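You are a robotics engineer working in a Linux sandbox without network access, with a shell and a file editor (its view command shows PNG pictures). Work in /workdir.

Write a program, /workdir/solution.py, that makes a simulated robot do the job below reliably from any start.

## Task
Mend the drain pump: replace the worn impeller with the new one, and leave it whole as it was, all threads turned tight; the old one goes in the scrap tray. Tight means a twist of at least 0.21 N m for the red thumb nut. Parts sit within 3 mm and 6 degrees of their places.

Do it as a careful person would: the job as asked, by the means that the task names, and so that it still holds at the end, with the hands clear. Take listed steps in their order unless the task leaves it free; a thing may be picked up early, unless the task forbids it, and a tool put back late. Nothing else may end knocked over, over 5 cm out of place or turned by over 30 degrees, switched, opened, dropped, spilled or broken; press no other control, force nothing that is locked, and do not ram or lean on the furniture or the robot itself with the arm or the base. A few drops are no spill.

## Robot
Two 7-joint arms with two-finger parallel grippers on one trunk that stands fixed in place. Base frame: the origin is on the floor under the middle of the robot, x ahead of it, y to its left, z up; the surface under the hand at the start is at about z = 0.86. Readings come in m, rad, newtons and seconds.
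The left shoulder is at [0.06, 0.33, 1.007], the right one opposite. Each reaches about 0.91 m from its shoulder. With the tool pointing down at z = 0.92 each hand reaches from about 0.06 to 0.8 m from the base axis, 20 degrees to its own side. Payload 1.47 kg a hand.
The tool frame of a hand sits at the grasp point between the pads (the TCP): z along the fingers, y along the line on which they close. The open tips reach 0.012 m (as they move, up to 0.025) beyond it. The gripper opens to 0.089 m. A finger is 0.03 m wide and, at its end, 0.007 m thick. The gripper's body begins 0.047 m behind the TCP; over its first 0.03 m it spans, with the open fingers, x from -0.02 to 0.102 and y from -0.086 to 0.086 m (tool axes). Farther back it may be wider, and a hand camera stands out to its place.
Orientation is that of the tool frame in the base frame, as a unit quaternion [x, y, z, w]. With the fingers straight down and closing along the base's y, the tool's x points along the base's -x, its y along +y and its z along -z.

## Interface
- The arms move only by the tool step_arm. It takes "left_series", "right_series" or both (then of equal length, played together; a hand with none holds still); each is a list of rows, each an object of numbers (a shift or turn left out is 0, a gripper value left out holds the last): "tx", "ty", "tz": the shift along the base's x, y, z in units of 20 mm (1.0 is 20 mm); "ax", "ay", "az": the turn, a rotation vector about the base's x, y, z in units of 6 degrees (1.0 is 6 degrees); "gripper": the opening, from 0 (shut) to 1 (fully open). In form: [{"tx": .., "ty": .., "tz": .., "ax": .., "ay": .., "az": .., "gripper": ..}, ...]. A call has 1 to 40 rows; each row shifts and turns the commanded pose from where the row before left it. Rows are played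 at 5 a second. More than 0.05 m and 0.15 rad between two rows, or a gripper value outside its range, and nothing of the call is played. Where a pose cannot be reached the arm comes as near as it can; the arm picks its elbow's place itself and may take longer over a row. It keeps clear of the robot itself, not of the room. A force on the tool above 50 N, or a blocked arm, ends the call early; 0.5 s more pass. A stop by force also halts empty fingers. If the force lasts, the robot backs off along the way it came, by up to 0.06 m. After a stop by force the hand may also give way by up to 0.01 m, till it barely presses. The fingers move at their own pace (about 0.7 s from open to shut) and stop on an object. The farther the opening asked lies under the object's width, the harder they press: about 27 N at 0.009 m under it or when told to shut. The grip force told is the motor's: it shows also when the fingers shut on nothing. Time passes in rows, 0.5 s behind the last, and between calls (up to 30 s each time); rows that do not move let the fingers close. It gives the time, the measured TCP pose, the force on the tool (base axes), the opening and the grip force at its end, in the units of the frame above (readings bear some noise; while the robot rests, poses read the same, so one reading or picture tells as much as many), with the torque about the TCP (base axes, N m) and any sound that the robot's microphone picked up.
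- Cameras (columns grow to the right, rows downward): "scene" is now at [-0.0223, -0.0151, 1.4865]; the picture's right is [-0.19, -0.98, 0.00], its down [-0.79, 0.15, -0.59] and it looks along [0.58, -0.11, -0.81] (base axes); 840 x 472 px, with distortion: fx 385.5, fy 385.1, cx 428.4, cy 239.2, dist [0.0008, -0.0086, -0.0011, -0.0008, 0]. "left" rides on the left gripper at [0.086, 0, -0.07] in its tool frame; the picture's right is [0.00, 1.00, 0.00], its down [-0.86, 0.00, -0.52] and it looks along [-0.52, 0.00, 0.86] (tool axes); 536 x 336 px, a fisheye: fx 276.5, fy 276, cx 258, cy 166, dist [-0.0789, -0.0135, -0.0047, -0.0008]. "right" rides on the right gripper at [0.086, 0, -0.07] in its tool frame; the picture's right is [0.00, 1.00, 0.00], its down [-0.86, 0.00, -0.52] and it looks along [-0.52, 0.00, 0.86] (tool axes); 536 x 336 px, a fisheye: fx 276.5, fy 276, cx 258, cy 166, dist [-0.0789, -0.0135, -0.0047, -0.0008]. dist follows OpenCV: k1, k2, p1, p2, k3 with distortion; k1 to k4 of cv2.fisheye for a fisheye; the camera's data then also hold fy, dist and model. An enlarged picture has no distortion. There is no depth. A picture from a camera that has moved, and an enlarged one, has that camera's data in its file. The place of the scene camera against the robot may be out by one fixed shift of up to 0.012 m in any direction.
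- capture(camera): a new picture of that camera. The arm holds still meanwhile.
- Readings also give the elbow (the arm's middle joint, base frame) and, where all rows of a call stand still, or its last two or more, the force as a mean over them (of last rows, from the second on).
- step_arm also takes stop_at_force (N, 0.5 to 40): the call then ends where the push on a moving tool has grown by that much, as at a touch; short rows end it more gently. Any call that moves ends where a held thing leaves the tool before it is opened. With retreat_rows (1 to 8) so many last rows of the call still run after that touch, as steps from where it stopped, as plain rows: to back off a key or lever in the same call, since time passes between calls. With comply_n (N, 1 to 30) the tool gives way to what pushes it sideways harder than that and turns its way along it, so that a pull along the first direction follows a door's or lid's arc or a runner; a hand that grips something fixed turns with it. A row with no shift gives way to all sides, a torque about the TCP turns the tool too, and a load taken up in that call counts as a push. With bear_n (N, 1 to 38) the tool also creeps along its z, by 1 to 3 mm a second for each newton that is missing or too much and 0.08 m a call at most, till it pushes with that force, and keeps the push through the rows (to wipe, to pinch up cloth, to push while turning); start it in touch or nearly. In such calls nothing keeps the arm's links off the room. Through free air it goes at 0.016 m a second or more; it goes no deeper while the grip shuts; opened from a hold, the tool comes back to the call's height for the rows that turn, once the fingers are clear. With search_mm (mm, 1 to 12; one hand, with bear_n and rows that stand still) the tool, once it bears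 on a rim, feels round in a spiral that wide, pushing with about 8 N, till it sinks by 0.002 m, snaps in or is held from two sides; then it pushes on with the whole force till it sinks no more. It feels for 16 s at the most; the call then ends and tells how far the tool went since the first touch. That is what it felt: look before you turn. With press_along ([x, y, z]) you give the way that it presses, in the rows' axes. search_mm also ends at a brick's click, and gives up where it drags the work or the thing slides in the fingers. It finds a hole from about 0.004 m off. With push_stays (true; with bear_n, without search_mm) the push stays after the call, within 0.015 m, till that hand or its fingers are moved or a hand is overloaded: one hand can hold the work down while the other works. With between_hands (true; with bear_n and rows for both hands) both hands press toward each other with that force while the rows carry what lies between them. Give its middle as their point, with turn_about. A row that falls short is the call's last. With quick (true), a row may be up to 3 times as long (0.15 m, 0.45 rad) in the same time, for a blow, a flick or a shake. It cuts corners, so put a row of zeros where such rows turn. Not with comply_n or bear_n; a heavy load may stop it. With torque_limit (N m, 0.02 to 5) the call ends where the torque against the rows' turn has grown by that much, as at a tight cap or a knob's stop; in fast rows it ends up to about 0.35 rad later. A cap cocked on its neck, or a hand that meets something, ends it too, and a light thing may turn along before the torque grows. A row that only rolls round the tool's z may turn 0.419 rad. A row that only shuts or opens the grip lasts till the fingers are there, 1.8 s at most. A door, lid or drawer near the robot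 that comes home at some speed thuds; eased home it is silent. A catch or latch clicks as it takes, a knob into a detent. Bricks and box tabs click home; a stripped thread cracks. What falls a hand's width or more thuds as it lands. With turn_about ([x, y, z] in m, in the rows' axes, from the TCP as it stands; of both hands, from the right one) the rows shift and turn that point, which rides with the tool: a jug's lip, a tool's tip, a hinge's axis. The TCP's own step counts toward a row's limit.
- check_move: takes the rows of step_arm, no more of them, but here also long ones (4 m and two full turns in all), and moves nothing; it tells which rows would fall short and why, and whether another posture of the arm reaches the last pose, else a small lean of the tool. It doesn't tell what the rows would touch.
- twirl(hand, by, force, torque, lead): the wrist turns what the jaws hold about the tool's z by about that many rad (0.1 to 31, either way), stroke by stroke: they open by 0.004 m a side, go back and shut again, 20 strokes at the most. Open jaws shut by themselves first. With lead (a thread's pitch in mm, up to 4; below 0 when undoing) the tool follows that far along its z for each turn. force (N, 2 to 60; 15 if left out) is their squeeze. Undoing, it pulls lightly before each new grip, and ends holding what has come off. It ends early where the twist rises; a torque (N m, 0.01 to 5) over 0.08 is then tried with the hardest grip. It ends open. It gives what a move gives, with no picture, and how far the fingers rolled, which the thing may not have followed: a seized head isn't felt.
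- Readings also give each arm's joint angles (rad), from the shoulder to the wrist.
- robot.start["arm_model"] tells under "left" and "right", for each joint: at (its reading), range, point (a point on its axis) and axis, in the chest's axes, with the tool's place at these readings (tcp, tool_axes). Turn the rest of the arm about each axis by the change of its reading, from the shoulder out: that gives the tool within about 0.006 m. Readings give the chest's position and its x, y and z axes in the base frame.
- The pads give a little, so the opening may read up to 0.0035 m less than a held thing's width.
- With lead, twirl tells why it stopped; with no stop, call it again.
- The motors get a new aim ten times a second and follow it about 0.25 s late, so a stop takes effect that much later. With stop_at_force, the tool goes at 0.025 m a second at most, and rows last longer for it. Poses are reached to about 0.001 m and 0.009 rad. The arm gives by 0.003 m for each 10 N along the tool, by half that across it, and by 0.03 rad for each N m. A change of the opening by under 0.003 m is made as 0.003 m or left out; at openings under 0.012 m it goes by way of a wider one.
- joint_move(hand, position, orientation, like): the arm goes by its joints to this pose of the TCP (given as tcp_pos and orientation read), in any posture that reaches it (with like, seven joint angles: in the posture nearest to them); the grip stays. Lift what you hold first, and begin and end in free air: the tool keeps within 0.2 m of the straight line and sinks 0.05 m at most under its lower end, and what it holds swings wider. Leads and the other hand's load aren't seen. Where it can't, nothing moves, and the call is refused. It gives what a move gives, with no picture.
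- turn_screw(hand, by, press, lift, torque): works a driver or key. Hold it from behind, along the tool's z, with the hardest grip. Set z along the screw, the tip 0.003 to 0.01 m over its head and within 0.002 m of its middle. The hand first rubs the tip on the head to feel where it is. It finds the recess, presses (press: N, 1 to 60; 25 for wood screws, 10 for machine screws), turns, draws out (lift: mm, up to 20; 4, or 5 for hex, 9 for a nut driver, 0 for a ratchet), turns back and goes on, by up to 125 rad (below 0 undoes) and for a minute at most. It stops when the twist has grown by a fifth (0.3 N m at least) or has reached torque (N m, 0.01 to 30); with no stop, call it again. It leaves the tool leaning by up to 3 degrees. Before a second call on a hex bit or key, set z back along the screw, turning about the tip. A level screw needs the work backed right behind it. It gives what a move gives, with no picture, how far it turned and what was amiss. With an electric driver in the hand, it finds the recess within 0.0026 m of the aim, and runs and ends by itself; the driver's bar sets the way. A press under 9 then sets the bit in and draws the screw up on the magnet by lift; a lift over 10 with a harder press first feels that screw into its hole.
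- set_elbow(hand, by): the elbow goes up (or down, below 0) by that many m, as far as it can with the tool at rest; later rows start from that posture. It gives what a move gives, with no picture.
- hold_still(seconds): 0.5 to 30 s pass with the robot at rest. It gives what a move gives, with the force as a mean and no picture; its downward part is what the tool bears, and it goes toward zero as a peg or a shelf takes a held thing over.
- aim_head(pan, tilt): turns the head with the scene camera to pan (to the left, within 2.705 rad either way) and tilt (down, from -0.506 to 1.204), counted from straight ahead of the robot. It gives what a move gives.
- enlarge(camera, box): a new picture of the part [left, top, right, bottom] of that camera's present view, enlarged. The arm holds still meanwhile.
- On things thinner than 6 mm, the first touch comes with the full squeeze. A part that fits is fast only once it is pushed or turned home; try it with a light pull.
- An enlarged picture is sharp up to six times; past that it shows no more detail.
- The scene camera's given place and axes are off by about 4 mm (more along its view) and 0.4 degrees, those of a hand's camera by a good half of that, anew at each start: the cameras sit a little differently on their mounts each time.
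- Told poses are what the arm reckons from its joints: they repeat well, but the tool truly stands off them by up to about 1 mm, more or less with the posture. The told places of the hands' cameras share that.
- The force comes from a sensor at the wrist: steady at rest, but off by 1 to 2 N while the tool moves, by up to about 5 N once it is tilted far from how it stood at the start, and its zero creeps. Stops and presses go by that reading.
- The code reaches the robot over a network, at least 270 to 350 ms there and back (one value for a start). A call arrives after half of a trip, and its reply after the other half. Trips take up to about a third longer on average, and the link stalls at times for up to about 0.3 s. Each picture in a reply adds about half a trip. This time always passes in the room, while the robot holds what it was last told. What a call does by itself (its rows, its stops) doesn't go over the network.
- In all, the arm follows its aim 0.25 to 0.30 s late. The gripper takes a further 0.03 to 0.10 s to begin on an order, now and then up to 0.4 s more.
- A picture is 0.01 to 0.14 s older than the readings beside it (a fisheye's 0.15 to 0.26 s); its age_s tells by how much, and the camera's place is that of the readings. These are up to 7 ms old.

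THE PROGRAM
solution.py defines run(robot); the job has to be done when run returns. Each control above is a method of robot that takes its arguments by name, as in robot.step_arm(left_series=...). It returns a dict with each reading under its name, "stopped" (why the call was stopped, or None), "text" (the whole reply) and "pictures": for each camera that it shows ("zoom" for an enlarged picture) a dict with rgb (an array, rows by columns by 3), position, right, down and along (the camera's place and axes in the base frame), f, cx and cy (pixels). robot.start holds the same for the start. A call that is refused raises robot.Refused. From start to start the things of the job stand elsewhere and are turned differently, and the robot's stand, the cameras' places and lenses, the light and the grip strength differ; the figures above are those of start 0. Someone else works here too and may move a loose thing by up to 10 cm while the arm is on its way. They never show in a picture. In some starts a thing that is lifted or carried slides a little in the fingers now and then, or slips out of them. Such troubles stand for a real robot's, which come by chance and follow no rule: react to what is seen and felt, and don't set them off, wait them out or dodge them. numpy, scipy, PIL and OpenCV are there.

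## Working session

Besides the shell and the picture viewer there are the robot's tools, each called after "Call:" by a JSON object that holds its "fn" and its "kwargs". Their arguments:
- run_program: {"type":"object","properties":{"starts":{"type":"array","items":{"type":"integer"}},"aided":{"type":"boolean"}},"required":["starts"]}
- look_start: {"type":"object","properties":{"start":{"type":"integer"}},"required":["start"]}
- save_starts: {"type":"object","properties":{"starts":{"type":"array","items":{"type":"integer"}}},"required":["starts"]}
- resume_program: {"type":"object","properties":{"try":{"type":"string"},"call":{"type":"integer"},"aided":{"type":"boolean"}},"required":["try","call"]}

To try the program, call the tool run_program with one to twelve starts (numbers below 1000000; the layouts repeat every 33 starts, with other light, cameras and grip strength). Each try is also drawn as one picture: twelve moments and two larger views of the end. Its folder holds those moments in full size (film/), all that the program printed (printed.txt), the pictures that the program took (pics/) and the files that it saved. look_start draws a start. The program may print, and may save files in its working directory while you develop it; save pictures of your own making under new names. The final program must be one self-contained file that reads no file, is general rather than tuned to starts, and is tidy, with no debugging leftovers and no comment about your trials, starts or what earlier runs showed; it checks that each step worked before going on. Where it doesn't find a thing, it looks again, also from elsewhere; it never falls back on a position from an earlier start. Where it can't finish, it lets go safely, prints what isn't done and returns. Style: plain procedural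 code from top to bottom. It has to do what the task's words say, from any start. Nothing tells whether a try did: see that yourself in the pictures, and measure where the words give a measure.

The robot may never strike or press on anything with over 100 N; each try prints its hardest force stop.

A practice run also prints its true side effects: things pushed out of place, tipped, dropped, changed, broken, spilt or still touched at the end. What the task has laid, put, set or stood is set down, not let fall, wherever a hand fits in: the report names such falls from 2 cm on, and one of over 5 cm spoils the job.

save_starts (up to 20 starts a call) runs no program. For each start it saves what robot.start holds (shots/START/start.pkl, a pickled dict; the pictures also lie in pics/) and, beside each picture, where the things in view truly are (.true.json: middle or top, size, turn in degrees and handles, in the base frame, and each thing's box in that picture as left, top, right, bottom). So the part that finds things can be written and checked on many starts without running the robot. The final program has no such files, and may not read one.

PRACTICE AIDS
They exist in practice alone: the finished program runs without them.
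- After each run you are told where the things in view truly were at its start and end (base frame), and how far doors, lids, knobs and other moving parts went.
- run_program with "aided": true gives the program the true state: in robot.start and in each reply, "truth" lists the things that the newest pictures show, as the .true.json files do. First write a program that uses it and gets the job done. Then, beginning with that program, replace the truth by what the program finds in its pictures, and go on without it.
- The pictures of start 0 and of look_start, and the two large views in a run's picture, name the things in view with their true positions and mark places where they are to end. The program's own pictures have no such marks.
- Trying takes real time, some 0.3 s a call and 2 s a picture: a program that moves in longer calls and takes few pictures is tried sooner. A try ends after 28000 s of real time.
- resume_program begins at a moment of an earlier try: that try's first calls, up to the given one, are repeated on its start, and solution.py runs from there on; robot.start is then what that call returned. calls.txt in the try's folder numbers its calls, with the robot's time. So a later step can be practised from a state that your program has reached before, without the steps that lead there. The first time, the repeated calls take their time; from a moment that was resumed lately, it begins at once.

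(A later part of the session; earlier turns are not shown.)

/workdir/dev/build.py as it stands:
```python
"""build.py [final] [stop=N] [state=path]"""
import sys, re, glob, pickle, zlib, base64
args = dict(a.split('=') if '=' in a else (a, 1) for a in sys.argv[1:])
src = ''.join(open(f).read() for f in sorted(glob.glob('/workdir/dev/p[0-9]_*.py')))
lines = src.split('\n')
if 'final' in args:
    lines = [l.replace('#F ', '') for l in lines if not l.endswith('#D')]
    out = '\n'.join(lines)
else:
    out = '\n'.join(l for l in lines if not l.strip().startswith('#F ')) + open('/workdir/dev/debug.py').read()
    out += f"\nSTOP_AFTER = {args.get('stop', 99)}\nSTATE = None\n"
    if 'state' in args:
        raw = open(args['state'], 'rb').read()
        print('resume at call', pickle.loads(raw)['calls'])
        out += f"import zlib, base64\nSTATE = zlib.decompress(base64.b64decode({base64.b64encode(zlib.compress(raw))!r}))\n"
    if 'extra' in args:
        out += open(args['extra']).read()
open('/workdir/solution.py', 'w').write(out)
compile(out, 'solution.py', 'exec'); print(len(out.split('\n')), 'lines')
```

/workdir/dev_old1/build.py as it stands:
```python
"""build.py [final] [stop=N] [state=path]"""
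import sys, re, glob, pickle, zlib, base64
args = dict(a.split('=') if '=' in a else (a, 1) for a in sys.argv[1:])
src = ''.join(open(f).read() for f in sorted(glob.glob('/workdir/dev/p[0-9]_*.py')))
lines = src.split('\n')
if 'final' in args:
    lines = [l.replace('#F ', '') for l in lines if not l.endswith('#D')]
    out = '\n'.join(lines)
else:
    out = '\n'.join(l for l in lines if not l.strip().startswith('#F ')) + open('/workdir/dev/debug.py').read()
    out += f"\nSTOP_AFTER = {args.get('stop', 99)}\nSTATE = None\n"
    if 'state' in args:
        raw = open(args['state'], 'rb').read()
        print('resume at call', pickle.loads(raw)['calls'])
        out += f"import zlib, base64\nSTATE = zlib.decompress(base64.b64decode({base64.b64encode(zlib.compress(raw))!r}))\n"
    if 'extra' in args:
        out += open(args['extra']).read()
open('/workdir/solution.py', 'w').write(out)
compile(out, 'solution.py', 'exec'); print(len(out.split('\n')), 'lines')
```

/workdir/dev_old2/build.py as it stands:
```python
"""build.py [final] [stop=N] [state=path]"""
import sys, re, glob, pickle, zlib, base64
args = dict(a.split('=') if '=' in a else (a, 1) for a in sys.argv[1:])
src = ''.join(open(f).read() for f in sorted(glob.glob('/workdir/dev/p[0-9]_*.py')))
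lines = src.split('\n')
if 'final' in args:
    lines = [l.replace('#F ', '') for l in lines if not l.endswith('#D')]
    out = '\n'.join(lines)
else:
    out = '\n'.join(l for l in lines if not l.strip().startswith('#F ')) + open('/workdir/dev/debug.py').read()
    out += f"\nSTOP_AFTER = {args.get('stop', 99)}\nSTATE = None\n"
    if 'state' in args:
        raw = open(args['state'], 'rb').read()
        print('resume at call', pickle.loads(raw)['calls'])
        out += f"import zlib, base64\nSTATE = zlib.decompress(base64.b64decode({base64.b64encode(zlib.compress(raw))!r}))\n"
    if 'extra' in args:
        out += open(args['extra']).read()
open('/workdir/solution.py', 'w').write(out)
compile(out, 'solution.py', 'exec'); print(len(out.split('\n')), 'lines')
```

```bash
cd /workdir && python dev/build.py
```

```text
1630 lines
```

Call:
{"fn": "run_program", "kwargs": {"starts": [100,105,112,115,118,123,102,104,107,108,109,110], "aided": true}}

```text
start 100: the program ran to its end; ended at 615 s after 298 calls; force stops 0; side effects: none; picture: runs/028_start100/film.png
truly, at the start (base frame, m): drain pump motor middle [0.385, -0.021, 0.934], turned -98.0 degrees; new impeller middle [0.402, 0.239, 0.877], turned 100.0 degrees; pump cover middle [0.374, -0.02, 0.976], turned -98.0 degrees; red thumb nut middle [0.392, 0.031, 0.995], turned -98.0 degrees; red thumb nut middle [0.378, -0.074, 0.995], turned -98.0 degrees; drain scrap top [0.535, 0.21, 0.864], turned 90.0 degrees; pump leaflet middle [0.439, -0.392, 0.993], turned -89.0 degrees; spares dish middle [0.402, 0.239, 0.866], turned 100.0 degrees; scrap tray middle [0.535, 0.21, 0.866], turned 90.0 degrees
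truly, at the end (base frame, m): drain pump motor middle [0.385, -0.021, 0.934], turned -98.0 degrees; new impeller middle [0.385, -0.021, 0.943], turned -160.0 degrees; lint strainer middle [0.561, 0.081, 0.883], turned -89.0 degrees; pump cover middle [0.506, -0.062, 0.898], turned -79.0 degrees; red thumb nut middle [0.429, 0.14, 0.868], turned -157.0 degrees; red thumb nut middle [0.348, 0.148, 0.868], turned -79.0 degrees; worn impeller middle [0.536, 0.214, 0.877], turned 171.0 degrees; drain scrap top [0.535, 0.21, 0.864], turned 90.0 degrees; pump leaflet middle [0.439, -0.392, 0.993], turned -89.0 degrees
truly, parts that move: button press ram slides from 0 (shut) to 92 (open) mm: -0 at the start, -0 to -0 on the way, -0 at the end
put back the strainer: the right hand did not get where it should
put back the strainer: the strainer is out of reach
put back the strainer: the strainer is out of reach
put back the strainer: the strainer is out of reach
put back the strainer: the strainer is out of reach
Not done: put back the strainer; put back the cover; screw on the first nut; screw on the second nut; tighten the nuts

start 105: the program ran to its end; ended at 1162 s after 545 calls; force stops 0; side effects: none; picture: runs/028_start105/film.png
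truly, at the start (base frame, m): drain pump motor middle [0.425, -0.068, 0.934], turned -83.0 degrees; new impeller middle [0.308, 0.202, 0.877], turned 84.0 degrees; pump cover middle [0.414, -0.07, 0.976], turned -83.0 degrees; red thumb nut middle [0.418, -0.016, 0.995], turned -83.0 degrees; red thumb nut middle [0.432, -0.121, 0.995], turned -83.0 degrees; drain scrap top [0.435, 0.16, 0.864], turned 90.0 degrees; scrap tray middle [0.435, 0.16, 0.866], turned 90.0 degrees; spares dish middle [0.308, 0.202, 0.866], turned 84.0 degrees; button back middle [0.529, 0.079, 0.862], turned 90.0 degrees; button press ram middle [0.73, -0.02, 1.123], slid to -0.0 (shut 0.0, open 0.092); button back middle [0.518, 0.034, 0.862], turned 90.0 degrees; silver bangle middle [0.55, 0.19, 0.864], turned 90.0 degrees; button back middle [0.526, -0.056, 0.862], turned 90.0 degrees; red thread spool middle [0.58, -0.28, 0.885], turned 90.0 degrees; cloth button shell middle [0.572, 0.052, 0.862], turned 90.0 degrees; empty bobbin middle [0.59, -0.185, 0.866], turned 90.0 degrees
truly, at the end (base frame, m): drain pump motor middle [0.432, -0.078, 0.934], turned -88.0 degrees; new impeller middle [0.432, -0.078, 0.943], turned 91.0 degrees; pump cover middle [0.421, -0.078, 0.976], turned -89.0 degrees; red thumb nut middle [0.43, -0.025, 0.995], turned -140.0 degrees; red thumb nut middle [0.433, -0.131, 0.995], turned -136.0 degrees; worn impeller middle [0.435, 0.158, 0.877], turned 161.0 degrees; drain scrap top [0.435, 0.16, 0.864], turned 90.0 degrees; pump leaflet middle [0.537, -0.685, 0.993], turned -62.0 degrees; ironing press dial middle [0.469, 0.66, 0.893], turned to 0.0 degrees (shut 0.0, open 150.0)
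truly, parts that move: button press ram slides from 0 (shut) to 92 (open) mm: -0 at the start, -0 to -0 on the way, -0 at the end; ironing press dial turns from 0 (shut) to 150 (open) degrees: 0 at the start, 0 to 0 on the way, 0 at the end
The nuts bear 0.39 and 0.35 N m.

start 112: the program ran to its end; ended at 1151 s after 553 calls; force stops 0; side effects: none; picture: runs/028_start112/film.png
truly, at the start (base frame, m): drain pump motor middle [0.459, -0.028, 0.934], turned -77.0 degrees; new impeller middle [0.355, 0.154, 0.877], turned 95.0 degrees; pump cover middle [0.448, -0.03, 0.976], turned -77.0 degrees; red thumb nut middle [0.447, 0.024, 0.995], turned -77.0 degrees; red thumb nut middle [0.471, -0.08, 0.995], turned -77.0 degrees; drain scrap top [0.485, 0.21, 0.864], turned 90.0 degrees; spares dish middle [0.355, 0.154, 0.866], turned 95.0 degrees; scrap tray middle [0.485, 0.21, 0.866], turned 90.0 degrees; button back middle [0.568, 0.084, 0.862], turned 90.0 degrees; button back middle [0.579, 0.129, 0.862], turned 90.0 degrees; button back middle [0.597, 0.051, 0.862], turned 90.0 degrees; silver bangle middle [0.6, 0.24, 0.864], turned 90.0 degrees; button back middle [0.576, -0.006, 0.862], turned 90.0 degrees; pump leaflet middle [0.408, -0.39, 0.993], turned -95.0 degrees; cloth button shell middle [0.622, 0.102, 0.862], turned 90.0 degrees; cloth button shell middle [0.638, 0.148, 0.862], turned 90.0 degrees
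truly, at the end (base frame, m): drain pump motor middle [0.456, -0.028, 0.934], turned -78.0 degrees; new impeller middle [0.456, -0.027, 0.943], turned 95.0 degrees; pump cover middle [0.446, -0.03, 0.976], turned -78.0 degrees; red thumb nut middle [0.445, 0.024, 0.995], turned 175.0 degrees; red thumb nut middle [0.467, -0.079, 0.995], turned -50.0 degrees; worn impeller middle [0.486, 0.209, 0.877], turned 169.0 degrees; drain scrap top [0.485, 0.21, 0.864], turned 90.0 degrees; pump leaflet middle [0.408, -0.39, 0.993], turned -95.0 degrees
truly, parts that move: button press ram slides from 0 (shut) to 92 (open) mm: -0 at the start, -0 to -0 on the way, -0 at the end
The nuts bear 0.38 and 0.38 N m.

start 115: the program ran to its end; ended at 1061 s after 362 calls; force stops 0; side effects: none; picture: runs/028_start115/film.png
truly, at the start (base frame, m): drain pump motor middle [0.406, -0.114, 0.934], turned -39.0 degrees; new impeller middle [0.34, 0.137, 0.877], turned 95.0 degrees; pump cover middle [0.399, -0.122, 0.976], turned -39.0 degrees; red thumb nut middle [0.365, -0.08, 0.995], turned -39.0 degrees; red thumb nut middle [0.447, -0.147, 0.995], turned -39.0 degrees; drain scrap top [0.485, 0.11, 0.864], turned 90.0 degrees; spares dish middle [0.34, 0.137, 0.866], turned 95.0 degrees; scrap tray middle [0.485, 0.11, 0.866], turned 90.0 degrees; button back middle [0.579, 0.029, 0.862], turned 90.0 degrees; button back middle [0.568, -0.016, 0.862], turned 90.0 degrees; pump leaflet middle [0.404, -0.467, 0.993], turned -94.0 degrees; silver bangle middle [0.6, 0.14, 0.864], turned 90.0 degrees; button back middle [0.597, -0.049, 0.862], turned 90.0 degrees; cloth button shell middle [0.622, 0.002, 0.862], turned 90.0 degrees;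 cloth button shell middle [0.638, 0.048, 0.862], turned 90.0 degrees; button back middle [0.576, -0.106, 0.862], turned 90.0 degrees
truly, at the end (base frame, m): drain pump motor middle [0.405, -0.114, 0.934], turned -39.0 degrees; new impeller middle [0.34, 0.137, 0.877], turned 95.0 degrees; pump cover middle [0.403, -0.119, 0.979], turned -31.0 degrees; red thumb nut middle [0.412, 0.013, 0.868], turned 106.0 degrees; red thumb nut middle [0.301, -0.187, 0.868], turned 99.0 degrees; drain scrap top [0.485, 0.11, 0.864], turned 90.0 degrees; pump leaflet middle [0.404, -0.467, 0.993], turned -94.0 degrees; ironing press dial middle [0.519, 0.61, 0.893], turned to 0.0 degrees (shut 0.0, open 150.0)
truly, parts that move: button press ram slides from 0 (shut) to 92 (open) mm: -0 at the start, -0 to -0 on the way, -0 at the end; ironing press dial turns from 0 (shut) to 150 (open) degrees: 0 at the start, 0 to 0 on the way, 0 at the end
take off the cover: the pump is not where it seems to be
take off the cover: the pump is not where it seems to be
take off the cover: the pump is not where it seems to be
take off the cover: the pump is not where it seems to be
take off the cover: the pump is not where it seems to be
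Not done: take off the cover; take off the strainer; put the worn impeller in the tray; fit the new impeller; put back the strainer; put back the cover; screw on the first nut; screw on the second nut; tighten the nuts

start 118: the program ran to its end; ended at 1152 s after 531 calls; force stops 0; side effects: none; picture: runs/028_start118/film.png
truly, at the start (base frame, m): drain pump motor middle [0.548, -0.065, 0.934], turned -84.0 degrees; new impeller middle [0.556, 0.281, 0.877], turned 99.0 degrees; pump cover middle [0.537, -0.066, 0.976], turned -84.0 degrees; red thumb nut middle [0.542, -0.012, 0.995], turned -84.0 degrees; red thumb nut middle [0.554, -0.118, 0.995], turned -84.0 degrees; drain scrap top [0.586, 0.12, 0.864], turned 82.0 degrees; pump leaflet middle [0.501, -0.406, 0.993], turned -89.0 degrees
truly, at the end (base frame, m): drain pump motor middle [0.547, -0.065, 0.934], turned -83.0 degrees; new impeller middle [0.548, -0.065, 0.943], turned 160.0 degrees; lint strainer middle [0.548, -0.064, 0.953], turned -83.0 degrees; pump cover middle [0.537, -0.066, 0.976], turned -83.0 degrees; red thumb nut middle [0.541, -0.012, 0.995], turned -129.0 degrees; red thumb nut middle [0.554, -0.117, 0.995], turned -98.0 degrees; worn impeller middle [0.587, 0.119, 0.877], turned -167.0 degrees; drain scrap top [0.586, 0.12, 0.864], turned 82.0 degrees; pump leaflet middle [0.501, -0.406, 0.993], turned -89.0 degrees
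truly, parts that move: button press ram slides from 0 (shut) to 92 (open) mm: -0 at the start, -0 to -0 on the way, -0 at the end; ultrasonic cleaner start button slides from 0 (shut) to 3 (open) mm: -0 at the start, -0 to -0 on the way, -0 at the end
screw on the first nut: the fingers missed the first nut
The nuts bear 0.38 and 0.36 N m.

start 123: the program ran to its end; ended at 1154 s after 531 calls; force stops 0; side effects: none; picture: runs/028_start123/film.png
truly, at the start (base frame, m): drain pump motor middle [0.459, -0.056, 0.934], turned -124.0 degrees; new impeller middle [0.399, 0.251, 0.877], turned 87.0 degrees; pump cover middle [0.45, -0.05, 0.976], turned -124.0 degrees; red thumb nut middle [0.489, -0.013, 0.995], turned -124.0 degrees; red thumb nut middle [0.429, -0.1, 0.995], turned -124.0 degrees; drain scrap top [0.535, 0.21, 0.864], turned 90.0 degrees; pump leaflet middle [0.439, -0.4, 0.993], turned -83.0 degrees; spares dish middle [0.399, 0.251, 0.866], turned 87.0 degrees; scrap tray middle [0.535, 0.21, 0.866], turned 90.0 degrees; button back middle [0.618, 0.084, 0.862], turned 90.0 degrees; button back middle [0.629, 0.129, 0.862], turned 90.0 degrees; red thread spool middle [0.68, -0.23, 0.885], turned 90.0 degrees; button back middle [0.626, -0.006, 0.862], turned 90.0 degrees; silver bangle middle [0.65, 0.24, 0.864], turned 90.0 degrees; empty bobbin middle [0.69, -0.17, 0.866], turned 90.0 degrees
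truly, at the end (base frame, m): drain pump motor middle [0.459, -0.056, 0.934], turned -124.0 degrees; new impeller middle [0.46, -0.056, 0.943], turned 123.0 degrees; lint strainer middle [0.46, -0.056, 0.953], turned -125.0 degrees; pump cover middle [0.451, -0.049, 0.976], turned -124.0 degrees; red thumb nut middle [0.489, -0.012, 0.995], turned -178.0 degrees; red thumb nut middle [0.429, -0.1, 0.995], turned -154.0 degrees; worn impeller middle [0.537, 0.208, 0.877], turned 172.0 degrees; drain scrap top [0.535, 0.21, 0.864], turned 90.0 degrees; pump leaflet middle [0.439, -0.4, 0.993], turned -83.0 degrees
The nuts bear 0.42 and 0.34 N m.

start 102: the program ran to its end; ended at 1168 s after 560 calls; force stops 0; side effects: none; picture: runs/028_start102/film.png
truly, at the start (base frame, m): drain pump motor middle [0.393, -0.143, 0.934], turned -98.0 degrees; new impeller middle [0.35, 0.062, 0.877], turned 84.0 degrees; pump cover middle [0.382, -0.142, 0.976], turned -98.0 degrees; red thumb nut middle [0.4, -0.091, 0.995], turned -98.0 degrees; red thumb nut middle [0.385, -0.196, 0.995], turned -98.0 degrees; drain scrap top [0.485, 0.16, 0.864], turned 90.0 degrees; spares dish middle [0.35, 0.062, 0.866], turned 84.0 degrees; red thread spool middle [0.63, -0.28, 0.885], turned 90.0 degrees; pump leaflet middle [0.386, -0.51, 0.993], turned -90.0 degrees; scrap tray middle [0.485, 0.16, 0.866], turned 90.0 degrees; empty bobbin middle [0.64, -0.22, 0.866], turned 90.0 degrees; empty bobbin middle [0.64, -0.185, 0.866], turned 90.0 degrees; red thread spool middle [0.645, -0.325, 0.885], turned 90.0 degrees; button back middle [0.568, 0.034, 0.862], turned 90.0 degrees; button back middle [0.576, -0.056, 0.862], turned 90.0 degrees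; empty bobbin middle [0.64, -0.15, 0.866], turned 90.0 degrees
truly, at the end (base frame, m): drain pump motor middle [0.392, -0.143, 0.934], turned -99.0 degrees; new impeller middle [0.392, -0.143, 0.943], turned 79.0 degrees; pump cover middle [0.382, -0.142, 0.976], turned -99.0 degrees; red thumb nut middle [0.4, -0.091, 0.995], turned 151.0 degrees; red thumb nut middle [0.384, -0.196, 0.995], turned -66.0 degrees; worn impeller middle [0.486, 0.161, 0.877], turned 172.0 degrees; drain scrap top [0.485, 0.16, 0.864], turned 90.0 degrees; pump leaflet middle [0.386, -0.51, 0.993], turned -90.0 degrees
truly, parts that move: button press ram slides from 0 (shut) to 92 (open) mm: -0 at the start, -0 to -0 on the way, -0 at the end; bobbin winder power switch turns from 0 (shut) to 50 (open) degrees: -0 at the start, -0 to -0 on the way, -0 at the end
The nuts bear 0.43 and 0.46 N m.

start 104: the program ran to its end; ended at 1152 s after 521 calls; force stops 0; side effects: none; picture: runs/028_start104/film.png
truly, at the start (base frame, m): drain pump motor middle [0.465, -0.065, 0.934], turned -121.0 degrees; new impeller middle [0.397, 0.138, 0.877], turned 100.0 degrees; pump cover middle [0.456, -0.059, 0.976], turned -121.0 degrees; red thumb nut middle [0.493, -0.02, 0.995], turned -121.0 degrees; red thumb nut middle [0.438, -0.11, 0.995], turned -121.0 degrees; drain scrap top [0.535, 0.11, 0.864], turned 90.0 degrees; spares dish middle [0.397, 0.138, 0.866], turned 100.0 degrees; scrap tray middle [0.535, 0.11, 0.866], turned 90.0 degrees; button back middle [0.629, 0.029, 0.862], turned 90.0 degrees; button back middle [0.626, -0.106, 0.862], turned 90.0 degrees; button back middle [0.618, -0.016, 0.862], turned 90.0 degrees; silver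 bangle middle [0.65, 0.14, 0.864], turned 90.0 degrees; folded glasses middle [0.65, 0.28, 0.881], turned -100.0 degrees; button back middle [0.647, -0.049, 0.862], turned 90.0 degrees; cloth button shell middle [0.672, 0.002, 0.862], turned 90.0 degrees; pump leaflet middle [0.421, -0.516, 0.993], turned -92.0 degrees
truly, at the end (base frame, m): drain pump motor middle [0.466, -0.065, 0.934], turned -121.0 degrees; new impeller middle [0.466, -0.064, 0.943], turned 60.0 degrees; pump cover middle [0.457, -0.058, 0.976], turned -122.0 degrees; red thumb nut middle [0.494, -0.02, 0.995], turned -178.0 degrees; red thumb nut middle [0.438, -0.11, 0.995], turned -167.0 degrees; worn impeller middle [0.535, 0.11, 0.877], turned 140.0 degrees; drain scrap top [0.535, 0.11, 0.864], turned 90.0 degrees; pump leaflet middle [0.421, -0.516, 0.993], turned -92.0 degrees
truly, parts that move: button press ram slides from 0 (shut) to 92 (open) mm: -0 at the start, -0 to -0 on the way, -0 at the end
The nuts bear 0.45 and 0.42 N m.

start 107: the program ran to its end; ended at 1405 s after 654 calls; force stops 0; side effects: none; picture: runs/028_start107/film.png
truly, at the start (base frame, m): drain pump motor middle [0.445, -0.111, 0.934], turned -126.0 degrees; new impeller middle [0.391, 0.132, 0.877], turned 84.0 degrees; pump cover middle [0.436, -0.104, 0.976], turned -126.0 degrees; red thumb nut middle [0.476, -0.068, 0.995], turned -126.0 degrees; red thumb nut middle [0.414, -0.154, 0.995], turned -126.0 degrees; drain scrap top [0.535, 0.11, 0.864], turned 90.0 degrees; spares dish middle [0.391, 0.132, 0.866], turned 84.0 degrees; scrap tray middle [0.535, 0.11, 0.866], turned 90.0 degrees
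truly, at the end (base frame, m): drain pump motor middle [0.444, -0.108, 0.934], turned -127.0 degrees; new impeller middle [0.444, -0.107, 0.943], turned 29.0 degrees; pump cover middle [0.436, -0.101, 0.976], turned -126.0 degrees; red thumb nut middle [0.476, -0.065, 0.995], turned -172.0 degrees; red thumb nut middle [0.372, -0.013, 0.868], turned -98.0 degrees; worn impeller middle [0.535, 0.11, 0.877], turned 160.0 degrees; drain scrap top [0.535, 0.11, 0.864], turned 90.0 degrees; pump leaflet middle [0.457, -0.523, 0.993], turned -88.0 degrees
truly, parts that move: button press ram slides from 0 (shut) to 92 (open) mm: -0 at the start, -0 to -0 on the way, -0 at the end
screw on the second nut: the second nut does not go into its place
screw on the second nut: the second nut does not go into its place
screw on the second nut: the second nut does not go into its place
screw on the second nut: the second nut does not go into its place
screw on the second nut: the second nut does not go into its place
Not done: screw on the second nut; tighten the nuts

start 108: the program ran to its end; ended at 1164 s after 537 calls; force stops 0; side effects: none; picture: runs/028_start108/film.png
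truly, at the start (base frame, m): drain pump motor middle [0.353, -0.018, 0.934], turned -91.0 degrees; new impeller middle [0.348, 0.191, 0.877], turned 104.0 degrees; pump cover middle [0.342, -0.018, 0.976], turned -91.0 degrees; red thumb nut middle [0.354, 0.035, 0.995], turned -91.0 degrees; red thumb nut middle [0.352, -0.071, 0.995], turned -91.0 degrees; drain scrap top [0.485, 0.16, 0.864], turned 90.0 degrees; spares dish middle [0.348, 0.191, 0.866], turned 104.0 degrees; scrap tray middle [0.485, 0.16, 0.866], turned 90.0 degrees; button back middle [0.576, -0.056, 0.862], turned 90.0 degrees; button press ram middle [0.78, -0.02, 1.123], slid to -0.0 (shut 0.0, open 0.092); button back middle [0.568, 0.034, 0.862], turned 90.0 degrees; button back middle [0.597, 0.001, 0.862], turned 90.0 degrees; cloth button shell middle [0.631, -0.033, 0.862], turned 90.0 degrees; empty bobbin middle [0.64, -0.15, 0.866], turned 90.0 degrees
truly, at the end (base frame, m): drain pump motor middle [0.353, -0.017, 0.934], turned -92.0 degrees; new impeller middle [0.353, -0.017, 0.943], turned 90.0 degrees; pump cover middle [0.342, -0.017, 0.976], turned -92.0 degrees; red thumb nut middle [0.354, 0.035, 0.995], turned -145.0 degrees; red thumb nut middle [0.351, -0.07, 0.995], turned -140.0 degrees; worn impeller middle [0.485, 0.16, 0.877], turned 163.0 degrees; drain scrap top [0.485, 0.16, 0.864], turned 90.0 degrees; pump leaflet middle [0.367, -0.531, 0.993], turned -91.0 degrees
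truly, parts that move: button press ram slides from 0 (shut) to 92 (open) mm: -0 at the start, -0 to -0 on the way, -0 at the end
The nuts bear 0.51 and 0.34 N m.

start 109: the program ran to its end; ended at 1110 s after 520 calls; force stops 0; side effects: none; picture: runs/028_start109/film.png
truly, at the start (base frame, m): drain pump motor middle [0.409, -0.096, 0.934], turned -137.0 degrees; new impeller middle [0.354, 0.118, 0.877], turned 89.0 degrees; pump cover middle [0.401, -0.088, 0.976], turned -137.0 degrees; red thumb nut middle [0.447, -0.06, 0.995], turned -137.0 degrees; red thumb nut middle [0.37, -0.132, 0.995], turned -137.0 degrees; drain scrap top [0.485, 0.16, 0.864], turned 90.0 degrees; spares dish middle [0.354, 0.118, 0.866], turned 89.0 degrees; scrap tray middle [0.485, 0.16, 0.866], turned 90.0 degrees; button back middle [0.568, 0.034, 0.862], turned 90.0 degrees; button back middle [0.579, 0.079, 0.862], turned 90.0 degrees; silver bangle middle [0.6, 0.19, 0.864], turned 90.0 degrees; pump leaflet middle [0.416, -0.487, 0.993], turned -90.0 degrees; button back middle [0.597, 0.001, 0.862], turned 90.0 degrees; button press ram middle [0.78, -0.02, 1.123], slid to -0.0 (shut 0.0, open 0.092); cloth button shell middle [0.622, 0.052, 0.862], turned 90.0 degrees; button back middle [0.576, -0.056, 0.862], turned 90.0 degrees
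truly, at the end (base frame, m): drain pump motor middle [0.405, -0.095, 0.934], turned -135.0 degrees; new impeller middle [0.406, -0.095, 0.943], turned 41.0 degrees; pump cover middle [0.398, -0.087, 0.976], turned -135.0 degrees; red thumb nut middle [0.443, -0.058, 0.995], turned 177.0 degrees; red thumb nut middle [0.368, -0.133, 0.995], turned 174.0 degrees; worn impeller middle [0.486, 0.161, 0.877], turned 164.0 degrees; drain scrap top [0.485, 0.16, 0.864], turned 90.0 degrees; pump leaflet middle [0.416, -0.487, 0.993], turned -90.0 degrees
truly, parts that move: button press ram slides from 0 (shut) to 92 (open) mm: -0 at the start, -0 to -0 on the way, -0 at the end
The nuts bear 0.34 and 0.36 N m.

start 110: the program ran to its end; ended at 1152 s after 548 calls; force stops 0; side effects: none; picture: runs/028_start110/film.png
truly, at the start (base frame, m): drain pump motor middle [0.424, -0.023, 0.934], turned -84.0 degrees; new impeller middle [0.309, 0.17, 0.877], turned 87.0 degrees; pump cover middle [0.414, -0.024, 0.976], turned -84.0 degrees; red thumb nut middle [0.419, 0.03, 0.995], turned -84.0 degrees; red thumb nut middle [0.43, -0.076, 0.995], turned -84.0 degrees; drain scrap top [0.435, 0.21, 0.864], turned 90.0 degrees; spares dish middle [0.309, 0.17, 0.866], turned 87.0 degrees; scrap tray middle [0.435, 0.21, 0.866], turned 90.0 degrees; button back middle [0.529, 0.129, 0.862], turned 90.0 degrees; button back middle [0.518, 0.084, 0.862], turned 90.0 degrees; silver bangle middle [0.55, 0.24, 0.864], turned 90.0 degrees; button press ram middle [0.73, 0.03, 1.123], slid to -0.0 (shut 0.0, open 0.092); cloth button shell middle [0.572, 0.102, 0.862], turned 90.0 degrees; button back middle [0.547, 0.051, 0.862], turned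 90.0 degrees; red thread spool middle [0.58, -0.23, 0.885], turned 90.0 degrees; cloth button shell middle [0.588, 0.148, 0.862], turned 90.0 degrees
truly, at the end (base frame, m): drain pump motor middle [0.426, -0.026, 0.934], turned -87.0 degrees; new impeller middle [0.427, -0.025, 0.943], turned 92.0 degrees; pump cover middle [0.416, -0.026, 0.976], turned -87.0 degrees; red thumb nut middle [0.424, 0.027, 0.995], turned -150.0 degrees; red thumb nut middle [0.429, -0.078, 0.995], turned -133.0 degrees; worn impeller middle [0.435, 0.206, 0.877], turned 168.0 degrees; drain scrap top [0.435, 0.21, 0.864], turned 90.0 degrees; pump leaflet middle [0.502, -0.479, 0.993], turned -106.0 degrees
truly, parts that move: button press ram slides from 0 (shut) to 92 (open) mm: -0 at the start, -0 to -0 on the way, -0 at the end; bobbin winder power switch turns from 0 (shut) to 50 (open) degrees: -0 at the start, -0 to -0 on the way, -0 at the end
The nuts bear 0.35 and 0.39 N m.
```

```bash
cd /workdir && python dev/sm.py 028; grep -n -B14 -A6 "TROUBLE" runs/028_start100/log.txt | head -60 | cut -c1-230
```

```text
028_start100 |0 |1 m0.006 |2 m0.006 |3 m0.009 |4 m0.009 |5 m0.009 SLID<29> |6 m0.009 SLID<35> L15.9 s-0.2 r-0.3 |7 glance<43>0.0 
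   !put back the strainer the right hand did not get where it should @go:605
 
   !put back the strainer the strainer is out of reach @find:1018
 
   !put back the strainer the strainer is out of reach @find:1018
 
   !put back the strainer the strainer is out of reach @find:1018
 
   !put back the strainer the strainer is out of reach @find:1018
 |end 615.3 wall=1106
028_start102 |0 |1 |2 |3 |4 |5 h-1.1 |6 L-0.5 r-0.6 |7 L-0.5 r-0.5 |8 SLID<47> L0.9 r-0.1 |9 L6.4 |10 L5.8 |11 w0.08 w0.15 w0.21 w0.34 w0.41 w0.46 w0.43 |end 1168.1 wall=2354
028_start104 |0 |1 m0.013 |2 m0.013 |3 |4 |5 SLID<29> |6 L15.0 s-0.4 r-0.5 |7 L-0.0 r-0.0 |8 glance<44>0.21 SLID<50> L27.2 s-0.3 r-0.9 |9 L20.6 s6.0 |10 L20.6 s6.3 |11 w0.34 w0.36 w0.42 w0.45 |end 1151.4 wall=2149
028_start105 |0 |1 |2 h4.9 |3 |4 |5 |6 L12.1 s-0.4 r-0.6 |7 L-0.2 r-0.1 |8 L-0.1 r-0.2 |9 L6.0 |10 glance<59>0.52 L20.5 s5.2 h5.5 |11 w0.41 w0.48 w0.35 w0.39 |end 1161.8 wall=2224
028_start107 |0 |1 |2 |3 |4 |5 SLID<29> |6 L12.5 s0.1 r0.1 |7 L0.1 r-0.1 glance<42>0.61 |8 SLID<48> L1.0 r-0.8 |9 L6.3 |10 glance<61>0.5 L16.4 s16.3 L16.5 s16.8 L16.6 s16.6 L16.7 s16.7 L16.4 s16.5 
   !screw on the second nut the second nut does not go into its place @lower_into_pump:1278
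 L16.8 s16.6 L16.9 s16.6 L16.7 s16.6 L16.6 s16.2 L16.9 s16.8 
   !screw on the second nut the second nut does not go into its place @lower_into_pump:1278
 L16.9 s16.9 L21.6 s16.3 L16.6 s16.5 L16.4 s16.5 L16.5 s16.4 
   !screw on the second nut the second nut does not go into its place @lower_into_pump:1278
 L16.6 s16.8 L16.5 s16.8 L16.9 s16.6 L16.6 s17.0 L16.6 s16.7 
   !screw on the second nut the second nut does not go into its place @lower_into_pump:1278
 L16.7 s16.9 L16.5 s16.7 L16.7 s16.7 L16.5 s16.5 L16.8 s17.1 
   !screw on the second nut the second nut does not go into its place @lower_into_pump:1278
 |end 1404.8 wall=2702
028_start108 |0 |1 |2 |3 |4 |5 |6 L15.3 s-0.3 r-0.3 |7 L0.0 r0.1 h-1.1 |8 glance<43>0.17 L2.3 r-0.4 |9 L6.6 h4.8 |10 L20.5 s6.2 |11 w0.37 h1.2 w0.34 w0.34 w0.51 h1.2 |end 1164.1 wall=2225
028_start109 |0 |1 |2 |3 |4 |5 |6 L15.6 s0.1 r0.0 |7 L0.5 r0.2 |8 L0.0 r-0.2 |9 L21.4 s6.2 |10 L20.4 s5.9 h5.9 |11 w0.41 w0.36 w0.36 w0.34 |end 1110.3 wall=2145
028_start110 |0 |1 |2 |3 |4 |5 hold<28>0.53 SLID<29> |6 L12.3 s-0.3 r-0.3 |7 L0.1 r0.0 |8 L0.2 r-0.1 |9 L6.5 h5.4 |10 L20.1 s5.7 h5.3 |11 w0.1 w0.35 w0.34 w0.39 w0.35 |end 1152.2 wall=2279
028_start112 |0 |1 m0.006 |2 m0.006 |3 m0.006 |4 m0.006 SLID<22> |5 m0.006 |6 L13.4 s-0.7 r-0.7 |7 L-0.2 r-0.5 h-1.1 |8 L-0.5 r-0.6 |9 L20.7 s6.0 h5.1 h1.5 |10 L6.2 |11 w0.3 w0.39 w0.38 w0.38 |end 1150.5 wall=2187
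028_start115 |0 |1 m0.009 |2 m0.009 |3 glance<16>0.44 scan<17>0.58 glance<18>0.55 scan<19>0.45 scan<20>0.58 glance<21>0.56 inspect<22>0.35 glance<23>0.51 scan<24>0.6 glance<25>0.51 scan<26>0.49 scan<27>0.59 glance<28>0.49 scan<29>0.51 scan<30>0.6 glance<31>0.5 scan<32>0.52 scan<33>0.58 
   !take off the cover the pump is not where it seems to be @find:1024
 glance<34>0.54 scan<35>0.46 scan<36>0.59 glance<37>0.55 scan<38>0.53 scan<39>0.59 glance<40>0.55 inspect<41>0.35 glance<42>0.52 scan<43>0.6 glance<44>0.5 scan<45>0.49 scan<46>0.58 glance<47>0.49 scan<48>0.49 scan<49>0.6 glance<50>0.48 scan<51>0.44 scan<52>0.6 
   !take off the cover the pump is not where it seems to be @find:1024
 glance<53>0.56 inspect<54>0.35 glance<55>0.54 scan<56>0.57 glance<57>0.47 scan<58>0.48 scan<59>0.61 glance<60>0.5 scan<61>0.52 scan<62>0.61 glance<63>0.49 scan<64>0.54 scan<65>0.59 
   !take off the cover the pump is not where it seems to be @find:1024
 glance<66>0.57 inspect<67>0.36 glance<68>0.52 scan<69>0.58 glance<70>0.51 scan<71>0.51 scan<72>0.59 glance<73>0.45 scan<74>0.5 scan<75>0.58 glance<76>0.51 scan<77>0.53 scan<78>0.58 
   !take off the cover the pump is not where it seems to be @find:1024
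 glance<79>0.55 scan<80>0.47 scan<81>0.59 glance<82>0.56 inspect<83>0.34 glance<84>0.51 scan<85>0.58 glance<86>0.51 scan<87>0.5 scan<88>0.57 glance<89>0.47 scan<90>0.51 scan<91>0.59 glance<92>0.49 scan<93>0.47 scan<94>0.58 
   !take off the cover the pump is not where it seems to be @find:1024
 |end 1060.6 wall=1724
028_start118 |0 |1 m0.013 |2 m0.013 |3 m0.013 |4 m0.009 |5 m0.009 |6 m0.009 L14.8 s-0.5 r-0.6 |7 L-0.3 r-0.3 h-1.1 |8 L1.3 r0.5 |9 
   !screw on the first nut the fingers missed the first nut @close_on:1136
 glance<54>0.0 L6.1 |10 L21.2 s6.3 |11 w0.4 w0.38 w0.36 w0.38 |end 1151.8 wall=2103
028_start123 |0 |1 m0.009 |2 m0.009 |3 m0.009 |4 m0.009 |5 m0.009 |6 m0.009 SLID<34> L15.1 s-0.0 r-0.1 |7 L0.5 r0.1 |8 L0.3 r0.2 |9 L6.7 |10 glance<61>0.42 L20.9 s6.1 |11 w0.47 w0.36 w0.34 w0.42 |end 1154.0 wall=2186
313-  [276] t=581 r n=3 p=[384.3, -22.1, 992.8] yaw=85.5 e=[0.0, -0.2, -3.5] F=[-0.6, 0.2, -0.4] T=[-0.06, -0.11, 0.02] g=31.6  
314-  [277] t=582 r n=1 p=[384.2, -21.9, 994.4] yaw=85.5 e=[-0.1, 0.0, -1.9] F=[-0.5, 0.2, -0.6] T=[-0.03, -0.07, 0.01] g=31.6  
315-  [278] t=585 r n=10 p=[376.3, -27.1, 1074.6] yaw=37.4 e=[-0.2, 0.3, -0.4] F=[-0.7, 0.0, -0.3] T=[0.0, -0.12, 0.02] g=31.6  
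316-  <40> glance pump share=0.87 at=[384.5, -21.4, 859.6] yaw=-97.6 tilt=0.1 err=[-0.7, -0.4, -0.4] dyaw=0.4 truetilt=0
317-  <41> inspect new impeller share=0.90 at=[384.7, -21.0, 930.4] yaw=-97.6 tilt=0.2 err=[-0.3, 0.1, 0.4] dyaw=2.4 truetilt=0
318-height new impeller 0.4
319-===== step 7 put back the strainer calls=279 t=584.7 wall=1076
320-  [280] t=588 r n=5 p=[467.7, 91.4, 1090.2] yaw=45.5 e=[-0.2, -0.5, 0.2] F=[-0.7, 0.2, -0.4] T=[-0.04, -0.1, 0.02] g=31.6  
321-  <42> glance strainer share=0.96 at=[468.7, 92.4, 859.9] yaw=-89.3 tilt=0.1 err=[-0.3, -0.6, -0.1] dyaw=-0.3 truetilt=0
322-  [282] t=592 r n=4 p=[469.2, 92.8, 964.8] yaw=45.5 e=[0.5, 0.4, -0.2] F=[-0.4, 0.4, -0.4] T=[-0.06, -0.07, 0.02] g=31.6  
323-  <43> glance strainer share=0.00 at=[0.0, 0.0, 0.0] yaw=0.0 tilt=0.0 err=[-561.0, -81.0, -860.0] dyaw=89.0 truetilt=0
324-  [284] t=594 r n=6 p=[447.0, 70.8, 1139.2] yaw=46.2 e=[-0.8, -0.0, -0.8] F=[-0.5, 0.2, -0.4] T=[-0.04, -0.1, 0.02] g=31.6  
325-  <44> scan strainer share=0.82 at=[561.4, 82.3, 860.2] yaw=-89.3 tilt=0.1 err=[0.4, 1.3, 0.2] dyaw=-0.3 truetilt=0
326-  [286] t=596 r n=8 p=[539.3, 78.7, 1097.8] yaw=45.4 e=[-22.1, -3.6, 132.8] F=[-0.6, 0.2, -0.5] T=[-0.04, -0.11, 0.01] g=31.6  
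327:!!!!! TROUBLE put back the strainer the right hand did not get where it should ['put_in:1286', 'pick_up:1154', 'find:1019', 'travel:615', 'go:605']
328-  [287] t=598 r n=2 p=[539.3, 79.7, 1098.1] yaw=45.4 e=[0.0, 1.0, 0.3] F=[-0.6, 0.2, -0.6] T=[-0.05, -0.1, 0.01] g=39.6  
329-  [288] t=599 r n=1 p=[539.3, 79.7, 1098.2] yaw=45.4 e=[0.0, 1.0, 0.4] F=[-0.6, 0.2, -0.5] T=[-0.04, -0.1, 0.02] g=39.6 {'stop_at_force': 12} 
330:!!!!! TROUBLE put back the strainer the strainer is out of reach ['put_in:1286', 'pick_up:1153', 'find:1018']
331-  [289] t=600 r n=2 p=[539.3, 79.7, 1098.2] yaw=45.4 e=[0.0, 0.0, 0.0] F=[-0.7, 0.1, -0.6] T=[-0.04, -0.11, 0.01] g=39.6  
332-  [290] t=601 r n=1 p=[539.3, 79.7, 1098.2] yaw=45.4 e=[0.0, 0.0, 0.0] F=[-0.7, 0.1, -0.5] T=[-0.04, -0.11, 0.02] g=39.6 {'stop_at_force': 12} 
333:!!!!! TROUBLE put back the strainer the strainer is out of reach ['put_in:1286', 'pick_up:1153', 'find:1018']
334-  [291] t=602 r n=2 p=[539.3, 79.7, 1098.2] yaw=45.4 e=[0.0, 0.0, 0.0] F=[-0.6, 0.1, -0.7] T=[-0.03, -0.1, 0.01] g=39.6  
335-  [292] t=604 r n=1 p=[539.3, 79.7, 1098.2] yaw=45.4 e=[0.0, 0.0, 0.0] F=[-0.5, 0.1, -0.6] T=[-0.03, -0.08, 0.02] g=39.6 {'stop_at_force': 12} 
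336:!!!!! TROUBLE put back the strainer the strainer is out of reach ['put_in:1286', 'pick_up:1153', 'find:1018']
337-  [293] t=605 r n=2 p=[539.3, 79.7, 1098.2] yaw=45.4 e=[0.0, 0.0, 0.0] F=[-0.7, 0.2, -0.4] T=[-0.05, -0.11, 0.02] g=39.6  
338-  [294] t=606 r n=1 p=[539.3, 79.7, 1098.2] yaw=45.4 e=[0.0, 0.0, 0.0] F=[-0.6, 0.1, -0.7] T=[-0.03, -0.09, 0.02] g=39.6 {'stop_at_force': 12} 
339:!!!!! TROUBLE put back the strainer the strainer is out of reach ['put_in:1286', 'pick_up:1153', 'find:1018']
340-  [295] t=607 r n=2 p=[539.3, 79.7, 1098.2] yaw=45.4 e=[0.0, 0.0, 0.0] F=[-0.7, 0.2, -0.7] T=[-0.04, -0.11, 0.01] g=39.6  
341-  [296] t=608 r n=1 p=[539.3, 79.7, 1098.2] yaw=45.4 e=[0.0, 0.0, 0.0] F=[-0.7, 0.3, -0.5] T=[-0.06, -0.11, 0.02] g=39.6 {'stop_at_force': 12} 
342-  [297] t=611 r n=9 p=[269.4, 79.1, 1200.2] yaw=63.1 e=[-0.6, -0.6, 0.2] F=[-0.6, 0.2, -0.3] T=[-0.03, -0.09, 0.0] g=39.6  
343-  [298] t=615 r n=16 p=[278.9, -521.7, 1249.6] yaw=-40.6 e=[-1.1, -1.7, -0.4] F=[-0.7, 0.0, -0.6] T=[0.0, -0.11, 0.01] g=39.6  
344-===== end calls=298 t=615.3 wall=1106
```

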